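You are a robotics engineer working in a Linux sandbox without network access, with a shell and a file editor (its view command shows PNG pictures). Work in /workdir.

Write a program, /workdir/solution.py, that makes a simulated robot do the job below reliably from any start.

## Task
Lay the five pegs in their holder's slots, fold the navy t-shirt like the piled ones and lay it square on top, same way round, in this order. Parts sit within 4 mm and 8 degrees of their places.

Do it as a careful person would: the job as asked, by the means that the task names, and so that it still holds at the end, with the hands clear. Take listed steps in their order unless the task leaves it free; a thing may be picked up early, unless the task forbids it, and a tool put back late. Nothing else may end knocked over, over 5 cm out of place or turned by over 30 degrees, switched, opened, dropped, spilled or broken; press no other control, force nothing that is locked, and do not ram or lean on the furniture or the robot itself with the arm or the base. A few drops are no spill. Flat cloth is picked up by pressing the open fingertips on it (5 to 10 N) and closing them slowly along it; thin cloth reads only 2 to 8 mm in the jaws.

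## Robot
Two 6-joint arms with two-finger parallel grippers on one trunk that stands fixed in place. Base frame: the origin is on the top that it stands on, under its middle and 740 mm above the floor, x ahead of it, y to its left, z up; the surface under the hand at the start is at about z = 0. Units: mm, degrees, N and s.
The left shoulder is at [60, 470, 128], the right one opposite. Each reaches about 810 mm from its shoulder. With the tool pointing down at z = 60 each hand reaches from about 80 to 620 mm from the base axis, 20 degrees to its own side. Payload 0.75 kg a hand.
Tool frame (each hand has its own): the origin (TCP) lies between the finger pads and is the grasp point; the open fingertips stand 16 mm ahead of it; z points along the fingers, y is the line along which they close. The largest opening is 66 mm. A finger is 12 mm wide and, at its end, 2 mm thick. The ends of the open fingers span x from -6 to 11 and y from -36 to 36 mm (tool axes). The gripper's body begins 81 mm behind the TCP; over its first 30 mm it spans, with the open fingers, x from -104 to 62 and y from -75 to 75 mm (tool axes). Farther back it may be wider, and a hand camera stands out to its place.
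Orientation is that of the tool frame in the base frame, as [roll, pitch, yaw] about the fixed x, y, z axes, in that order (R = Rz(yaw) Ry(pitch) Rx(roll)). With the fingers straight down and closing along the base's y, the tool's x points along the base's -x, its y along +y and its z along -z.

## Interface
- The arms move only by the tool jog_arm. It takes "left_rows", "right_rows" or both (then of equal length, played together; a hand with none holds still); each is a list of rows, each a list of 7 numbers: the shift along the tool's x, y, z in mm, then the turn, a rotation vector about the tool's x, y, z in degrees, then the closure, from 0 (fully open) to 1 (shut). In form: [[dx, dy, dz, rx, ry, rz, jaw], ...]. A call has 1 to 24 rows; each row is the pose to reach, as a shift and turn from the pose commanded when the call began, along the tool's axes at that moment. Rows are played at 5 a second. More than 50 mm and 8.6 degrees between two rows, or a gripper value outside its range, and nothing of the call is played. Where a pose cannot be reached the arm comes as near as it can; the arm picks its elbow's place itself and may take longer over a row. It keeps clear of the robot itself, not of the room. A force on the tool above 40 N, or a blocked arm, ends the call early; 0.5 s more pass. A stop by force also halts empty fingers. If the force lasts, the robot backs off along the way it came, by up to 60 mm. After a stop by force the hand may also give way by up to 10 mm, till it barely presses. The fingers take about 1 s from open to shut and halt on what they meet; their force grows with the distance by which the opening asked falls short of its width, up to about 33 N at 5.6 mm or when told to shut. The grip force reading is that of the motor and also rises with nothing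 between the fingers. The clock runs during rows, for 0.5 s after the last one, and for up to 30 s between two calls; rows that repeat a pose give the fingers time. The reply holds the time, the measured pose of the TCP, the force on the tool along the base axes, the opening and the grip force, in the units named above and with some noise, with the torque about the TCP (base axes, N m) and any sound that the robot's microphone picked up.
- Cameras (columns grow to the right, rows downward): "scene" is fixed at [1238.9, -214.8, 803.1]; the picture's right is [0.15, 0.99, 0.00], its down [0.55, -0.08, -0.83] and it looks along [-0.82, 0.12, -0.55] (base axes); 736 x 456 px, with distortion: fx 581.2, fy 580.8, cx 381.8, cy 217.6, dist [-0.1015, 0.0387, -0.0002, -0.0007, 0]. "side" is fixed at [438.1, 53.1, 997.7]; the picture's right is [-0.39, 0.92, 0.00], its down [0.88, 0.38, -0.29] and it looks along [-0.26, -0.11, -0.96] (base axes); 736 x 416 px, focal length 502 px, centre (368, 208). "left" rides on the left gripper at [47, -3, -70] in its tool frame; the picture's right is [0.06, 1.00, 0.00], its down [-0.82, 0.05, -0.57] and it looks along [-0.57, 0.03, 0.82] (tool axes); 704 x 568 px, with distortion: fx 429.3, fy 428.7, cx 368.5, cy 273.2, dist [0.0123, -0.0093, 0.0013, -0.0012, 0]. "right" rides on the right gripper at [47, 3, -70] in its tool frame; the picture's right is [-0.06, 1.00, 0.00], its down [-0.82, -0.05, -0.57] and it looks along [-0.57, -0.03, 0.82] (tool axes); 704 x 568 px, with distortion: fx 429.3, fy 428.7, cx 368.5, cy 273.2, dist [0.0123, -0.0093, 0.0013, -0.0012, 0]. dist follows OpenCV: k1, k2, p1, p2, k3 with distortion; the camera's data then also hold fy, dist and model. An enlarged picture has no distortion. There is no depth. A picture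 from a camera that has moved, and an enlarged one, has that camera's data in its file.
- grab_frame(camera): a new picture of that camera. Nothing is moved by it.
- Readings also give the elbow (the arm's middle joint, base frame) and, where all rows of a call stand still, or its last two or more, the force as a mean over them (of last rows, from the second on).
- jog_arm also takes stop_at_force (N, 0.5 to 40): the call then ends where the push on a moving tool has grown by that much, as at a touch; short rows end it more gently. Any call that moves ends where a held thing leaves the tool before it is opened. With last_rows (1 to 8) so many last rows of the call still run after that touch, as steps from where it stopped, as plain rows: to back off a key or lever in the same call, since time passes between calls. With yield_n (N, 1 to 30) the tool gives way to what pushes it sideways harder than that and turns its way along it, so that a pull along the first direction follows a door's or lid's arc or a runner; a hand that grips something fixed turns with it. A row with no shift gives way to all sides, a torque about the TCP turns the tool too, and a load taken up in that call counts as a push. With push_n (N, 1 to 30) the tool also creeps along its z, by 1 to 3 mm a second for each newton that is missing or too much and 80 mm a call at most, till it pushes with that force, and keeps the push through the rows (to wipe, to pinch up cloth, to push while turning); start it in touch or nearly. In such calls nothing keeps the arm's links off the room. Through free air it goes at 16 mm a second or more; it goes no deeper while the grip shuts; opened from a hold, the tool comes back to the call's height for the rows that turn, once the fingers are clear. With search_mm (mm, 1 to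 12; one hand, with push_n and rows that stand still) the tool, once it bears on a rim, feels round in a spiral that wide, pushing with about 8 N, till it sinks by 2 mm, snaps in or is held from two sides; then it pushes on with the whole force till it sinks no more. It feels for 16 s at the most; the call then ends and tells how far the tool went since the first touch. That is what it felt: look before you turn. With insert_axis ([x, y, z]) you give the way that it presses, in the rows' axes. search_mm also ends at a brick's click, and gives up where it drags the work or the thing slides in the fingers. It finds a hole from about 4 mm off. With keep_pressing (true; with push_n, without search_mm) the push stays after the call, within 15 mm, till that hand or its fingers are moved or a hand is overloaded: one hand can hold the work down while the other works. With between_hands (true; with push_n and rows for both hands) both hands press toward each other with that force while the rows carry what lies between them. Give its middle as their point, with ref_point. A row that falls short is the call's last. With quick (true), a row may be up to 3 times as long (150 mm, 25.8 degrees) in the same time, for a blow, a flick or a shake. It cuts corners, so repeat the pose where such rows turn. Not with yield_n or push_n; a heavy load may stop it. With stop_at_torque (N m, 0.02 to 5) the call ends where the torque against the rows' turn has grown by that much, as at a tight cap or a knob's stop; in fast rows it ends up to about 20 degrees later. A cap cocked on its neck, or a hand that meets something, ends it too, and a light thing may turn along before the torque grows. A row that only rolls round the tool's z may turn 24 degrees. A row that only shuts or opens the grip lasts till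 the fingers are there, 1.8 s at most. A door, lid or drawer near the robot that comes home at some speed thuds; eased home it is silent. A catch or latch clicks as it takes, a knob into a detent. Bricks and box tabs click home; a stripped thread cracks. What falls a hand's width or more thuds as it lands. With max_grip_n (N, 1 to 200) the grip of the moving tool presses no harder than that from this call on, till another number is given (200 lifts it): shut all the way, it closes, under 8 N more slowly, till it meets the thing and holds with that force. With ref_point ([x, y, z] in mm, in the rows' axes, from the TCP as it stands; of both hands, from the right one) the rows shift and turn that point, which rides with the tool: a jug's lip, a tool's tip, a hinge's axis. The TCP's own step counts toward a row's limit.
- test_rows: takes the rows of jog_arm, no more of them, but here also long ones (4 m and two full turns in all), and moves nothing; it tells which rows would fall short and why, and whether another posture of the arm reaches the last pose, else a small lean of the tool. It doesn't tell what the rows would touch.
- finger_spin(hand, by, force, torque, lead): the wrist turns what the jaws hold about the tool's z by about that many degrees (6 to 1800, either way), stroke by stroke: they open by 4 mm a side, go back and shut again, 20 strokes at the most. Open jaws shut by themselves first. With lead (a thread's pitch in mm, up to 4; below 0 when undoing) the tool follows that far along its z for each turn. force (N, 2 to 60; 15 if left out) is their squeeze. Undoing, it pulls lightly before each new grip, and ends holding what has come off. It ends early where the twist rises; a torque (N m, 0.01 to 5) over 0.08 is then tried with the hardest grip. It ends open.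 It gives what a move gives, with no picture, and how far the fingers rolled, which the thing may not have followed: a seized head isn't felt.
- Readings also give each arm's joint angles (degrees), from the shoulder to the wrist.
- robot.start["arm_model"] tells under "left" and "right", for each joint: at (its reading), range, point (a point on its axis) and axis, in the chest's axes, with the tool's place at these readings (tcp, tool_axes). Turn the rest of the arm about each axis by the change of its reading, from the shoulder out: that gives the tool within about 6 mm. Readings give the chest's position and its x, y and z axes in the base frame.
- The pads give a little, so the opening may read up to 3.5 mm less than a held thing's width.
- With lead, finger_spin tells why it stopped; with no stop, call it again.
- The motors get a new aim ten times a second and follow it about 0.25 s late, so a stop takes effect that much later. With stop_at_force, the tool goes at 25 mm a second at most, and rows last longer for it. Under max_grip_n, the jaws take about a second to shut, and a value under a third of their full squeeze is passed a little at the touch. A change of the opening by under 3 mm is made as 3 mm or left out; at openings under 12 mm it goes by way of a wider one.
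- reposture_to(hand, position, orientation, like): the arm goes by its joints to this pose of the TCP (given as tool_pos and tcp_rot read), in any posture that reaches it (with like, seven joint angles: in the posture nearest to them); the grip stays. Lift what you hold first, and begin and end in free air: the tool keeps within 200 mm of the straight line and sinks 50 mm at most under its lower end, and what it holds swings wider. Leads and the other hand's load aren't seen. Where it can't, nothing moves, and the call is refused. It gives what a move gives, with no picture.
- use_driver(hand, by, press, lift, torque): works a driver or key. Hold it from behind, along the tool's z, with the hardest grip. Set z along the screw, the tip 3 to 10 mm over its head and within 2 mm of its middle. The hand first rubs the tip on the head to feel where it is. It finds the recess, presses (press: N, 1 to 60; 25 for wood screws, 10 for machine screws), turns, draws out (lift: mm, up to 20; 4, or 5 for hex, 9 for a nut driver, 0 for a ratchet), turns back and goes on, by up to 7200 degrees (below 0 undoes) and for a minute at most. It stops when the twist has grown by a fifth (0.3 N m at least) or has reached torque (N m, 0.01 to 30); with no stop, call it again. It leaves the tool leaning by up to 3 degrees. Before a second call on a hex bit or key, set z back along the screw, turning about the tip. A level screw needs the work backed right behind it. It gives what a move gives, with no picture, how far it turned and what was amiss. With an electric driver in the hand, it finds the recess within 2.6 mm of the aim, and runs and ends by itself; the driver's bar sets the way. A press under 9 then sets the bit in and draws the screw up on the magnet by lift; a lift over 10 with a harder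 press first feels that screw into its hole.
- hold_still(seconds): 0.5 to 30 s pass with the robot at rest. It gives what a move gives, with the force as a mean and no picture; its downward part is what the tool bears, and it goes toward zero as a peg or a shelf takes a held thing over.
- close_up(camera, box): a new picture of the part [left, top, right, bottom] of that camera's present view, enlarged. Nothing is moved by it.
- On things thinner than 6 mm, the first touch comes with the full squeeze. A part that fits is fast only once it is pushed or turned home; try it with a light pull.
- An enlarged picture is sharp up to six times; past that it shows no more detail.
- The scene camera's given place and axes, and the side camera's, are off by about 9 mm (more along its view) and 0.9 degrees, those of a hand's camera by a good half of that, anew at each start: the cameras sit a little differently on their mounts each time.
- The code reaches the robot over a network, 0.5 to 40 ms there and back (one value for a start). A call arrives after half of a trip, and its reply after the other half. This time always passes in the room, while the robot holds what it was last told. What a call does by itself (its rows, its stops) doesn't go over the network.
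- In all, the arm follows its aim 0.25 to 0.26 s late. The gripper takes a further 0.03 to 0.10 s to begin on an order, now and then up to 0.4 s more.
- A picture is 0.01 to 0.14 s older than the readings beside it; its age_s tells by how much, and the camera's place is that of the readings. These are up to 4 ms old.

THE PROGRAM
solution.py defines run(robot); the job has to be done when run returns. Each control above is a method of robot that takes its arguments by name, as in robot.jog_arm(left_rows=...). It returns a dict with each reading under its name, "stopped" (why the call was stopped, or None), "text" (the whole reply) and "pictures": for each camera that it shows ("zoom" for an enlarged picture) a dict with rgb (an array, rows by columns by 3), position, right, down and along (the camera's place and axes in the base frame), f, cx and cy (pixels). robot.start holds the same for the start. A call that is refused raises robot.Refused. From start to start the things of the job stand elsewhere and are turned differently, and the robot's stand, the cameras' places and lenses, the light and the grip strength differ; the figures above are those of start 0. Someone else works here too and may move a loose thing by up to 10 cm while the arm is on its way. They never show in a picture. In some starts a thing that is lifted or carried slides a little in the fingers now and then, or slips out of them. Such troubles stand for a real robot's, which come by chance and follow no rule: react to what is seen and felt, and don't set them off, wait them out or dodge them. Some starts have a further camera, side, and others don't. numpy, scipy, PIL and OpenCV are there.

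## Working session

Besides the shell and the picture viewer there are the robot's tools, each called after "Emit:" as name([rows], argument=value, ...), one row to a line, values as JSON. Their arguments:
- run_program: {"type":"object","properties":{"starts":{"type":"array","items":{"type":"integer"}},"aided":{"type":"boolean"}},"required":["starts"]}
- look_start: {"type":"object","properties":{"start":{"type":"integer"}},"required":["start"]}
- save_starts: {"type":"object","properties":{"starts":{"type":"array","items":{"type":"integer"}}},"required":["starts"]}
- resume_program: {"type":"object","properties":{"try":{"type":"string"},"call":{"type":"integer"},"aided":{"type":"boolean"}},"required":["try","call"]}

Start 0 reads:
clock: 0.0
left_tool_pos: [333.4, 115.5, 257.0]
left_tcp_rot: [179.0, -0.8, 179.6]
left_ft_force: [0.5, -1.3, -0.1]
left_torque: [0.01, -0.01, 0.01]
left_grip_width: 66.1
left_finger_force: 0.1
left_joint angles: [52.3, 20.3, 0.0, 56.6, 0.1, 104.5, 51.9]
left_elbow: [158.0, 343.0, 388.9]
right_tool_pos: [319.0, -151.7, 269.5]
right_tcp_rot: [-179.1, -0.6, -179.8]
right_ft_force: [0.2, 0.0, -0.3]
right_torque: [0.01, 0.01, -0.03]
right_grip_width: 66.1
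right_finger_force: 0.0
right_joint angles: [50.9, 12.0, 0.0, 66.5, 0.0, 102.7, 50.6]
right_elbow: [136.0, -376.9, 408.9]
chest position: [0.0, 0.0, 127.9]
chest axes: [[1.0, -0.0004, 0.0], [0.0004, 1.0, 0.0], [0.0, 0.0, 1.0]]
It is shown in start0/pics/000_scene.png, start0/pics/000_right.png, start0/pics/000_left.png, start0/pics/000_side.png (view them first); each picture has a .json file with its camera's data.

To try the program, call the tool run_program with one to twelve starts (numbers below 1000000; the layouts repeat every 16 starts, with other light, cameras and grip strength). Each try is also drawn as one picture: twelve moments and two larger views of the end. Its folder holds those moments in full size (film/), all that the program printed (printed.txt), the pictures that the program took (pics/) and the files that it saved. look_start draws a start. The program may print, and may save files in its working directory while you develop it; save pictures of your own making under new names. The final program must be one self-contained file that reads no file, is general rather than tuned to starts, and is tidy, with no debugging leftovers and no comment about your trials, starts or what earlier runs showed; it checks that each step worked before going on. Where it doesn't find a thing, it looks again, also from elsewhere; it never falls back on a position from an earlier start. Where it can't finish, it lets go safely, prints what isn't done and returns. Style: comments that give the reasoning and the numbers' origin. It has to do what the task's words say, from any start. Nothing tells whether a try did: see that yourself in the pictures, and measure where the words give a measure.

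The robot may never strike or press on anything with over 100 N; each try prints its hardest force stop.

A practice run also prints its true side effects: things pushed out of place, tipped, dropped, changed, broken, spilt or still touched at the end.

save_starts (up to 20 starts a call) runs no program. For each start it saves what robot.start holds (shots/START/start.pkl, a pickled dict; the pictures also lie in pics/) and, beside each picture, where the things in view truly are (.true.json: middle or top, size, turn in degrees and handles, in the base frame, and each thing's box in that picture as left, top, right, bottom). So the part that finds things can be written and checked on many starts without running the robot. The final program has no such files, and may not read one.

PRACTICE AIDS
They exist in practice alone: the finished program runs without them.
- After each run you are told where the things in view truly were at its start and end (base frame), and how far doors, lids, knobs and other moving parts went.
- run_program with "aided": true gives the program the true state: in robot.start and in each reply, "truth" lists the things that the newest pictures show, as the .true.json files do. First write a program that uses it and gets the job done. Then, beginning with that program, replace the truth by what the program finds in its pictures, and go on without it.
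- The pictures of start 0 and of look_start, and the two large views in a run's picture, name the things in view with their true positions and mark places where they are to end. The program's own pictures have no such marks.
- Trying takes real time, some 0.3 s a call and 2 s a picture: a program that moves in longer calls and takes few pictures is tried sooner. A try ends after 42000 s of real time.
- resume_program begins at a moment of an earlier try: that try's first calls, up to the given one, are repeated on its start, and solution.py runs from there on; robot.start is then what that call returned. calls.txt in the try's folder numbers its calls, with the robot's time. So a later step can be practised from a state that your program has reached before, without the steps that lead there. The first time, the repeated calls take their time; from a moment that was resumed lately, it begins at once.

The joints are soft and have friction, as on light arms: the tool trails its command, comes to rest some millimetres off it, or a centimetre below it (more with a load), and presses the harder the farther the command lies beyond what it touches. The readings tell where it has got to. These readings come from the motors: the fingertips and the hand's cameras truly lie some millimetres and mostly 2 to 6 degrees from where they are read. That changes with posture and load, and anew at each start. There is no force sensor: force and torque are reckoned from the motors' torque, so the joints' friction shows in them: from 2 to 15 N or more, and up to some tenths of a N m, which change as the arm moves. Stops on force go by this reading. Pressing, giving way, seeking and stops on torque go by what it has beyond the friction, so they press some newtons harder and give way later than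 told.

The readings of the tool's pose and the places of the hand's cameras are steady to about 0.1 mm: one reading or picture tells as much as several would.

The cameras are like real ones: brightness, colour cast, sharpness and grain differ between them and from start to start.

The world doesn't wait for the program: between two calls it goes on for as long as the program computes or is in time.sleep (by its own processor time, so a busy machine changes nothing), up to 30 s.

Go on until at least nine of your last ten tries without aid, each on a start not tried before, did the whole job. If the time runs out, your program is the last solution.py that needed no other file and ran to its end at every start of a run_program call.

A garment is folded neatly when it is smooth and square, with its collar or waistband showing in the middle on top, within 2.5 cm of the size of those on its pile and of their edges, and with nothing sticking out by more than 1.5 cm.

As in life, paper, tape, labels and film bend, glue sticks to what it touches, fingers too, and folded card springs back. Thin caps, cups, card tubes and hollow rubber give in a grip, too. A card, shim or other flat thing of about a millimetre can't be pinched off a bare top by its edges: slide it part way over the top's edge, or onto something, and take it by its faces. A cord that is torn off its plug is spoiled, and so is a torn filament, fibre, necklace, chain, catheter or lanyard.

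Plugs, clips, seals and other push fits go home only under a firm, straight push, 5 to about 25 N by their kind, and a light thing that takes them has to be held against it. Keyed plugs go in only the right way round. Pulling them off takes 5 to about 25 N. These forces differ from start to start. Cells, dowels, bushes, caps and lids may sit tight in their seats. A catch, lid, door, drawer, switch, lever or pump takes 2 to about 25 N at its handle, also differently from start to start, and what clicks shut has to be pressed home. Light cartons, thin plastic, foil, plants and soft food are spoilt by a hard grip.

```bash
cd /workdir; ls -laR . | head -50; cat start0/pics/*.json; nproc; free -g; python3 -c "import cv2, numpy, scipy, sys; print(cv2.__version__, numpy.__version__, scipy.__version__, sys.version)"
```

```text
.:
total 16
drwxr-xr-x  4 agent agent 4096 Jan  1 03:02 .
drwxr-xr-x 22 root  root  4096 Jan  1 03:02 ..
drwxr-xr-x  2 agent agent 4096 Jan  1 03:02 pics
drwxr-xr-x  3 agent agent 4096 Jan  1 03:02 start0

./pics:
total 8
drwxr-xr-x 2 agent agent 4096 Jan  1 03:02 .
drwxr-xr-x 4 agent agent 4096 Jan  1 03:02 ..

./start0:
total 12
drwxr-xr-x 3 agent agent 4096 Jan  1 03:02 .
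drwxr-xr-x 4 agent agent 4096 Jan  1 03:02 ..
drwxr-xr-x 2 agent agent 4096 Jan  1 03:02 pics

./start0/pics:
total 1748
drwxr-xr-x 2 agent agent   4096 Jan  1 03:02 .
drwxr-xr-x 3 agent agent   4096 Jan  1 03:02 ..
-rw-r--r-- 1 agent agent    272 Jan  1  1970 000_left.json
-rw-r--r-- 1 agent agent 549463 Jan  1  1970 000_left.png
-rw-r--r-- 1 agent agent    277 Jan  1  1970 000_right.json
-rw-r--r-- 1 agent agent 418882 Jan  1  1970 000_right.png
-rw-r--r-- 1 agent agent    275 Jan  1  1970 000_scene.json
-rw-r--r-- 1 agent agent 375804 Jan  1  1970 000_scene.png
-rw-r--r-- 1 agent agent    194 Jan  1  1970 000_side.json
-rw-r--r-- 1 agent agent 410400 Jan  1  1970 000_side.png
{"position": [286.9, 111.4, 327.2], "right": [-0.0536, 0.9983, 0.0192], "down": [0.8246, 0.0334, 0.5648], "along": [0.5632, 0.0462, -0.825], "f": 429.3, "cx": 368.5, "cy": 273.2, "fy": 428.7, "dist": [0.0123, -0.0093, 0.0013, -0.0012, 0], "model": "radial", "age_s": 0.09}{"position": [272.7, -147.6, 339.8], "right": [0.0547, 0.9984, -0.0156], "down": [0.8227, -0.0362, 0.5672], "along": [0.5658, -0.0439, -0.8234], "f": 429.3, "cx": 368.5, "cy": 273.2, "fy": 428.7, "dist": [0.0123, -0.0093, 0.0013, -0.0012, 0], "model": "radial", "age_s": 0.085}{"position": [1238.9, -214.8, 803.1], "right": [0.1484, 0.9889, 0.0], "down": [0.5465, -0.082, -0.8334], "along": [-0.8242, 0.1237, -0.5526], "f": 581.2, "cx": 381.8, "cy": 217.6, "fy": 580.8, "dist": [-0.1015, 0.0387, -0.0002, -0.0007, 0], "model": "radial", "age_s": 0.106}{"position": [438.1, 53.1, 997.7], "right": [-0.3949, 0.9187, 0.0], "down": [0.8805, 0.3785, -0.2856], "along": [-0.2624, -0.1128, -0.9584], "f": 502.3, "cx": 368.0, "cy": 208.0, "age_s": 0.101}2
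               total        used        free      shared  buff/cache   available
Mem:               3           0           3           0           0           3
Swap:              0           0           0
4.12.0 2.3.5 1.16.1 3.13.15 (main, Aug  5 2026, 12:25:43) [GCC 15.3.0]
```

View /workdir/start0/pics/000_scene.png

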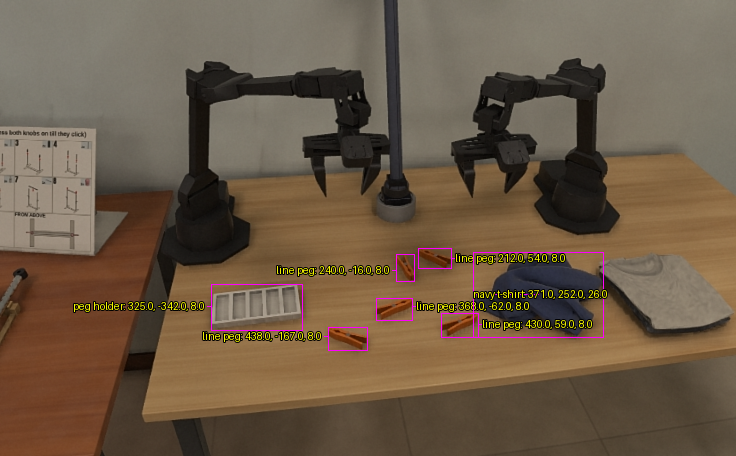

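View /workdir/start0/pics/000_side.png

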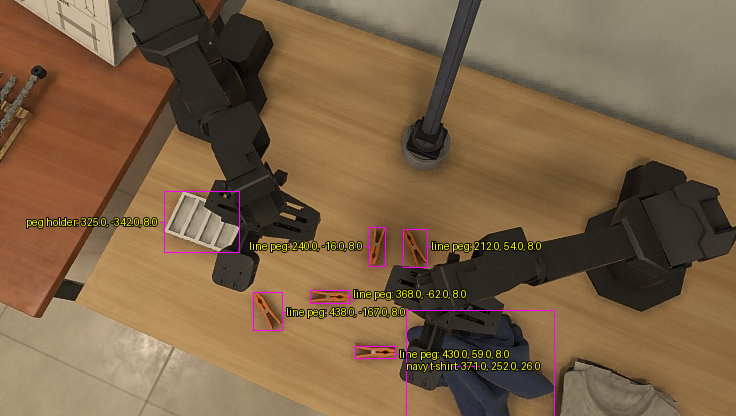

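View /workdir/start0/pics/000_left.png

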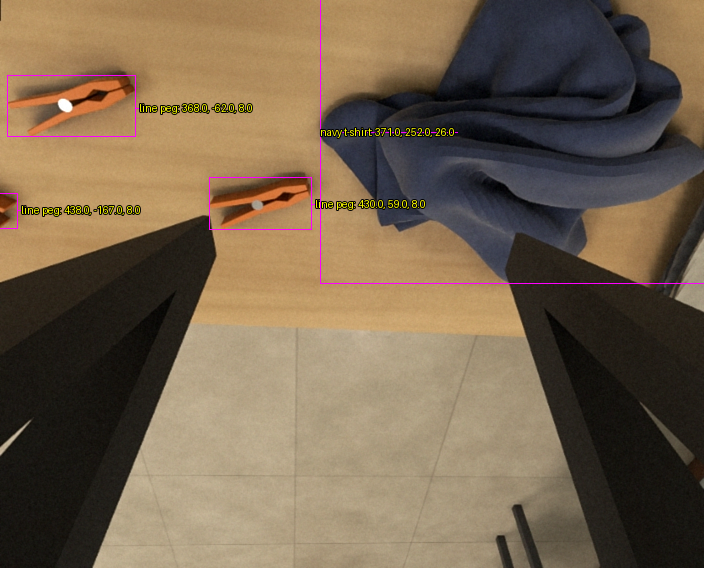

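View /workdir/start0/pics/000_right.png

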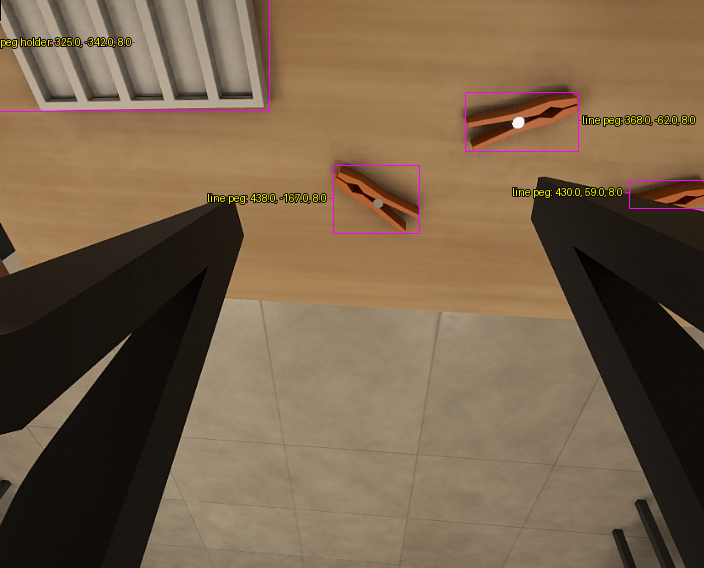

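Emit:
save_starts(starts=[0,1,2,3,4,5,6,7,8,9,10,11,12,13,14,15])

```text
shots/0: start.pkl, pics/000_scene.true.json, pics/000_right.true.json, pics/000_left.true.json, pics/000_side.true.json
shots/1: start.pkl, pics/000_scene.true.json, pics/000_right.true.json, pics/000_left.true.json, pics/000_side.true.json
shots/2: start.pkl, pics/000_scene.true.json, pics/000_right.true.json, pics/000_left.true.json, pics/000_side.true.json
shots/3: start.pkl, pics/000_scene.true.json, pics/000_right.true.json, pics/000_left.true.json, pics/000_side.true.json
shots/4: start.pkl, pics/000_scene.true.json, pics/000_right.true.json, pics/000_left.true.json, pics/000_side.true.json
shots/5: start.pkl, pics/000_scene.true.json, pics/000_right.true.json, pics/000_left.true.json, pics/000_side.true.json
shots/6: start.pkl, pics/000_scene.true.json, pics/000_right.true.json, pics/000_left.true.json, pics/000_side.true.json
shots/7: start.pkl, pics/000_scene.true.json, pics/000_right.true.json, pics/000_left.true.json, pics/000_side.true.json
shots/8: start.pkl, pics/000_scene.true.json, pics/000_right.true.json, pics/000_left.true.json, pics/000_side.true.json
shots/9: start.pkl, pics/000_scene.true.json, pics/000_right.true.json, pics/000_left.true.json, pics/000_side.true.json
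shots/10: start.pkl, pics/000_scene.true.json, pics/000_right.true.json, pics/000_left.true.json, pics/000_side.true.json
shots/11: start.pkl, pics/000_scene.true.json, pics/000_right.true.json, pics/000_left.true.json, pics/000_side.true.json
shots/12: start.pkl, pics/000_scene.true.json, pics/000_right.true.json, pics/000_left.true.json, pics/000_side.true.json
shots/13: start.pkl, pics/000_scene.true.json, pics/000_right.true.json, pics/000_left.true.json, pics/000_side.true.json
shots/14: start.pkl, pics/000_scene.true.json, pics/000_right.true.json, pics/000_left.true.json, pics/000_side.true.json
shots/15: start.pkl, pics/000_scene.true.json, pics/000_right.true.json, pics/000_left.true.json, pics/000_side.true.json
```

```bash
cd /workdir; ls shots/0 shots/0/pics; cat shots/0/pics/000_scene.true.json; echo; python3 -c "
import pickle, pprint
d=pickle.load(open('shots/0/start.pkl','rb'))
for k,v in d.items():
    if k=='pictures':
        for c,p in v.items(): print(c,{kk:(vv if kk!='rgb' else vv.shape) for kk,vv in p.items()})
    else: print(k, ':'); pprint.pprint(v, width=200)
"
```

```text
shots/0:
pics
start.pkl

shots/0/pics:
000_left.json
000_left.png
000_left.true.json
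000_right.json
000_right.png
000_right.true.json
000_scene.json
000_scene.png
000_scene.true.json
000_side.json
000_side.png
000_side.true.json
{"time_s": 0.0, "things": [{"name": "peg holder", "centre": [325.0, -342.0, 8.0], "size": [92.0, 176.0, 15.0], "yaw": -177.0, "tilt": 0, "foot_top_z": [0.0, 15.0], "box": [211, 284, 302, 330]}, {"name": "line peg", "centre": [430.0, 59.0, 8.0], "size": [76.0, 23.0, 16.0], "yaw": 112.0, "tilt": 0, "foot_top_z": [0.0, 16.0], "box": [441, 313, 478, 337]}, {"name": "line peg", "centre": [368.0, -62.0, 8.0], "size": [76.0, 23.0, 16.0], "yaw": 111.0, "tilt": 0, "foot_top_z": [0.0, 16.0], "box": [376, 298, 412, 320]}, {"name": "line peg", "centre": [438.0, -167.0, 8.0], "size": [76.0, 23.0, 16.0], "yaw": -122.0, "tilt": 0, "foot_top_z": [0.0, 16.0], "box": [328, 327, 367, 350]}, {"name": "line peg", "centre": [212.0, 54.0, 8.0], "size": [76.0, 23.0, 16.0], "yaw": -133.0, "tilt": 0, "foot_top_z": [0.0, 16.0], "box": [418, 248, 451, 268]}, {"name": "line peg", "centre": [240.0, -16.0, 8.0], "size": [76.0, 23.0, 16.0], "yaw": 10.0, "tilt": 0, "foot_top_z": [0.0, 16.0], "box": [396, 254, 414, 281]}, {"name": "navy t-shirt", "centre": [371.0, 252.0, 26.0], "corners": [[375.0, 103.0, 8.0], [497.0, 278.0, 5.0], [372.0, 386.0, 30.0], [254.0, 224.0, 3.0]], "top_z": 80.0, "own_corners": [[427.0, 272.0, 6.0], [398.0, 227.0, 2.0], [363.0, 286.0, 1.0], [363.0, 106.0, 7.0]], "lies_open": 0.2, "neck": [329.0, 216.0, 2.0], "box": [473, 252, 603, 337]}]}
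stopped :
None
text :
('clock: 0.0\n'
 'left_tool_pos: [333.4, 115.5, 257.0]\n'
 'left_tcp_rot: [179.0, -0.8, 179.6]\n'
 'left_ft_force: [0.5, -1.3, -0.1]\n'
 'left_torque: [0.01, -0.01, 0.01]\n'
 'left_grip_width: 66.1\n'
 'left_finger_force: 0.1\n'
 'left_joint angles: [52.3, 20.3, 0.0, 56.6, 0.1, 104.5, 51.9]\n'
 'left_elbow: [158.0, 343.0, 388.9]\n'
 'right_tool_pos: [319.0, -151.7, 269.5]\n'
 'right_tcp_rot: [-179.1, -0.6, -179.8]\n'
 'right_ft_force: [0.2, 0.0, -0.3]\n'
 'right_torque: [0.01, 0.01, -0.03]\n'
 'right_grip_width: 66.1\n'
 'right_finger_force: 0.0\n'
 'right_joint angles: [50.9, 12.0, 0.0, 66.5, 0.0, 102.7, 50.6]\n'
 'right_elbow: [136.0, -376.9, 408.9]\n'
 'chest position: [0.0, 0.0, 127.9]\n'
 'chest axes: [[1.0, -0.0004, 0.0], [0.0004, 1.0, 0.0], [0.0, 0.0, 1.0]]')
clock :
0.0
left_tool_pos :
[333.4, 115.5, 257.0]
left_tcp_rot :
[179.0, -0.8, 179.6]
left_ft_force :
[0.5, -1.3, -0.1]
left_torque :
[0.01, -0.01, 0.01]
left_grip_width :
66.1
left_finger_force :
0.1
left_joint angles :
[52.3, 20.3, 0.0, 56.6, 0.1, 104.5, 51.9]
left_elbow :
[158.0, 343.0, 388.9]
right_tool_pos :
[319.0, -151.7, 269.5]
right_tcp_rot :
[-179.1, -0.6, -179.8]
right_ft_force :
[0.2, 0.0, -0.3]
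right_torque :
[0.01, 0.01, -0.03]
right_grip_width :
66.1
right_finger_force :
0.0
right_joint angles :
[50.9, 12.0, 0.0, 66.5, 0.0, 102.7, 50.6]
right_elbow :
[136.0, -376.9, 408.9]
chest position :
[0.0, 0.0, 127.9]
chest axes :
[[1.0, -0.0004, 0.0], [0.0004, 1.0, 0.0], [0.0, 0.0, 1.0]]
scene {'position': array([1238.9, -214.8,  803.1]), 'right': array([0.1484, 0.9889, 0.    ]), 'down': array([ 0.5465, -0.082 , -0.8334]), 'along': array([-0.8242,  0.1237, -0.5526]), 'f': 581.2, 'cx': 381.8, 'cy': 217.6, 'fy': 580.8, 'dist': array([-0.1015,  0.0387, -0.0002, -0.0007,  0.    ]), 'model': 'radial', 'age_s': 0.106, 'rgb': (456, 736, 3)}
right {'position': array([ 272.7, -147.6,  339.8]), 'right': array([ 0.0547,  0.9984, -0.0156]), 'down': array([ 0.8227, -0.0362,  0.5672]), 'along': array([ 0.5658, -0.0439, -0.8234]), 'f': 429.3, 'cx': 368.5, 'cy': 273.2, 'fy': 428.7, 'dist': array([ 0.0123, -0.0093,  0.0013, -0.0012,  0.    ]), 'model': 'radial', 'age_s': 0.085, 'rgb': (568, 704, 3)}
left {'position': array([286.9, 111.4, 327.2]), 'right': array([-0.0536,  0.9983,  0.0192]), 'down': array([0.8246, 0.0334, 0.5648]), 'along': array([ 0.5632,  0.0462, -0.825 ]), 'f': 429.3, 'cx': 368.5, 'cy': 273.2, 'fy': 428.7, 'dist': array([ 0.0123, -0.0093,  0.0013, -0.0012,  0.    ]), 'model': 'radial', 'age_s': 0.09, 'rgb': (568, 704, 3)}
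side {'position': array([438.1,  53.1, 997.7]), 'right': array([-0.3949,  0.9187,  0.    ]), 'down': array([ 0.8805,  0.3785, -0.2856]), 'along': array([-0.2624, -0.1128, -0.9584]), 'f': 502.3, 'cx': 368.0, 'cy': 208.0, 'age_s': 0.101, 'rgb': (416, 736, 3)}
arm_model :
{'left': {'at': [52.32, 20.32, 0.0, 56.58, 0.05, 104.45, 51.92],
          'axis': [[0.0, 0.0, -1.0], [0.7914, 0.6112, 0.0], [0.0, 0.0, 0.0], [0.7914, 0.6112, 0.0], [-0.5953, 0.7708, -0.2267], [0.7916, 0.6111, -0.0009], [0.0151, -0.0181, 0.9997]],
          'point': [[60.0, 470.0, -48.0], [60.0, 470.0, 0.0], [60.0, 470.0, 0.0], [157.8, 343.4, 260.7], [276.9, 189.2, 306.0], [336.4, 112.1, 328.7], [334.8, 114.0, 224.0]],
          'range': [[-175.0, 175.0], [-104.0, 70.0], [0.0, 0.0], [2.0, 178.0], [-175.0, 175.0], [-105.0, 126.0], [-175.0, 175.0]],
          'slides': [False, False, False, False, False, False, False],
          'tcp': [333.5, 115.7, 129.0],
          'tool_axes': [[-0.9999, 0.0063, 0.0144], [0.0066, 0.9998, 0.018], [-0.0143, 0.0181, -0.9997]]},
 'right': {'at': [50.92, 11.97, 0.0, 66.48, -0.03, 102.67, 50.62],
           'axis': [[0.0, 0.0, 1.0], [-0.7763, 0.6304, 0.0], [0.0, 0.0, 0.0], [-0.7763, 0.6304, 0.0], [0.6176, 0.7606, 0.2002], [-0.7762, 0.6304, -0.0005], [-0.0119, -0.0155, -0.9998]],
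           'point': [[60.0, -470.0, -48.0], [60.0, -470.0, 0.0], [60.0, -470.0, 0.0], [136.0, -376.5, 281.2], [259.5, -224.3, 321.2], [321.2, -148.3, 341.2], [320.0, -149.9, 236.5]],
           'range': [[-175.0, 175.0], [-104.0, 70.0], [0.0, 0.0], [2.0, 178.0], [-175.0, 175.0], [-105.0, 126.0], [-175.0, 175.0]],
           'slides': [False, False, False, False, False, False, False],
           'tcp': [318.9, -151.4, 141.5],
           'tool_axes': [[-0.9999, -0.0044, 0.0112], [-0.0045, 0.9999, -0.0154], [-0.0111, -0.0155, -0.9998]]}}
```

```bash
cd /workdir; mkdir -p v; python3 -c "
import cv2, numpy as np
for g in range(2):
  ims=[cv2.imread(f'shots/{i}/pics/000_scene.png') for i in range(g*8,g*8+8)]
  ims=[cv2.resize(im,(736,456)) for im in ims]
  for i,im in enumerate(ims): cv2.putText(im,str(g*8+i),(10,30),0,1,(0,255,255),2)
  cv2.imwrite(f'v/m{g}.png',np.vstack([np.hstack(ims[i:i+2]) for i in range(0,8,2)]))
"; which gcc g++ cc clang; pip list 2>/dev/null
```

```text
which: no gcc in (/usr/local/sbin:/usr/local/bin:/usr/sbin:/usr/bin:/sbin:/bin)
which: no g++ in (/usr/local/sbin:/usr/local/bin:/usr/sbin:/usr/bin:/sbin:/bin)
which: no cc in (/usr/local/sbin:/usr/local/bin:/usr/sbin:/usr/bin:/sbin:/bin)
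which: no clang in (/usr/local/sbin:/usr/local/bin:/usr/sbin:/usr/bin:/sbin:/bin)
```

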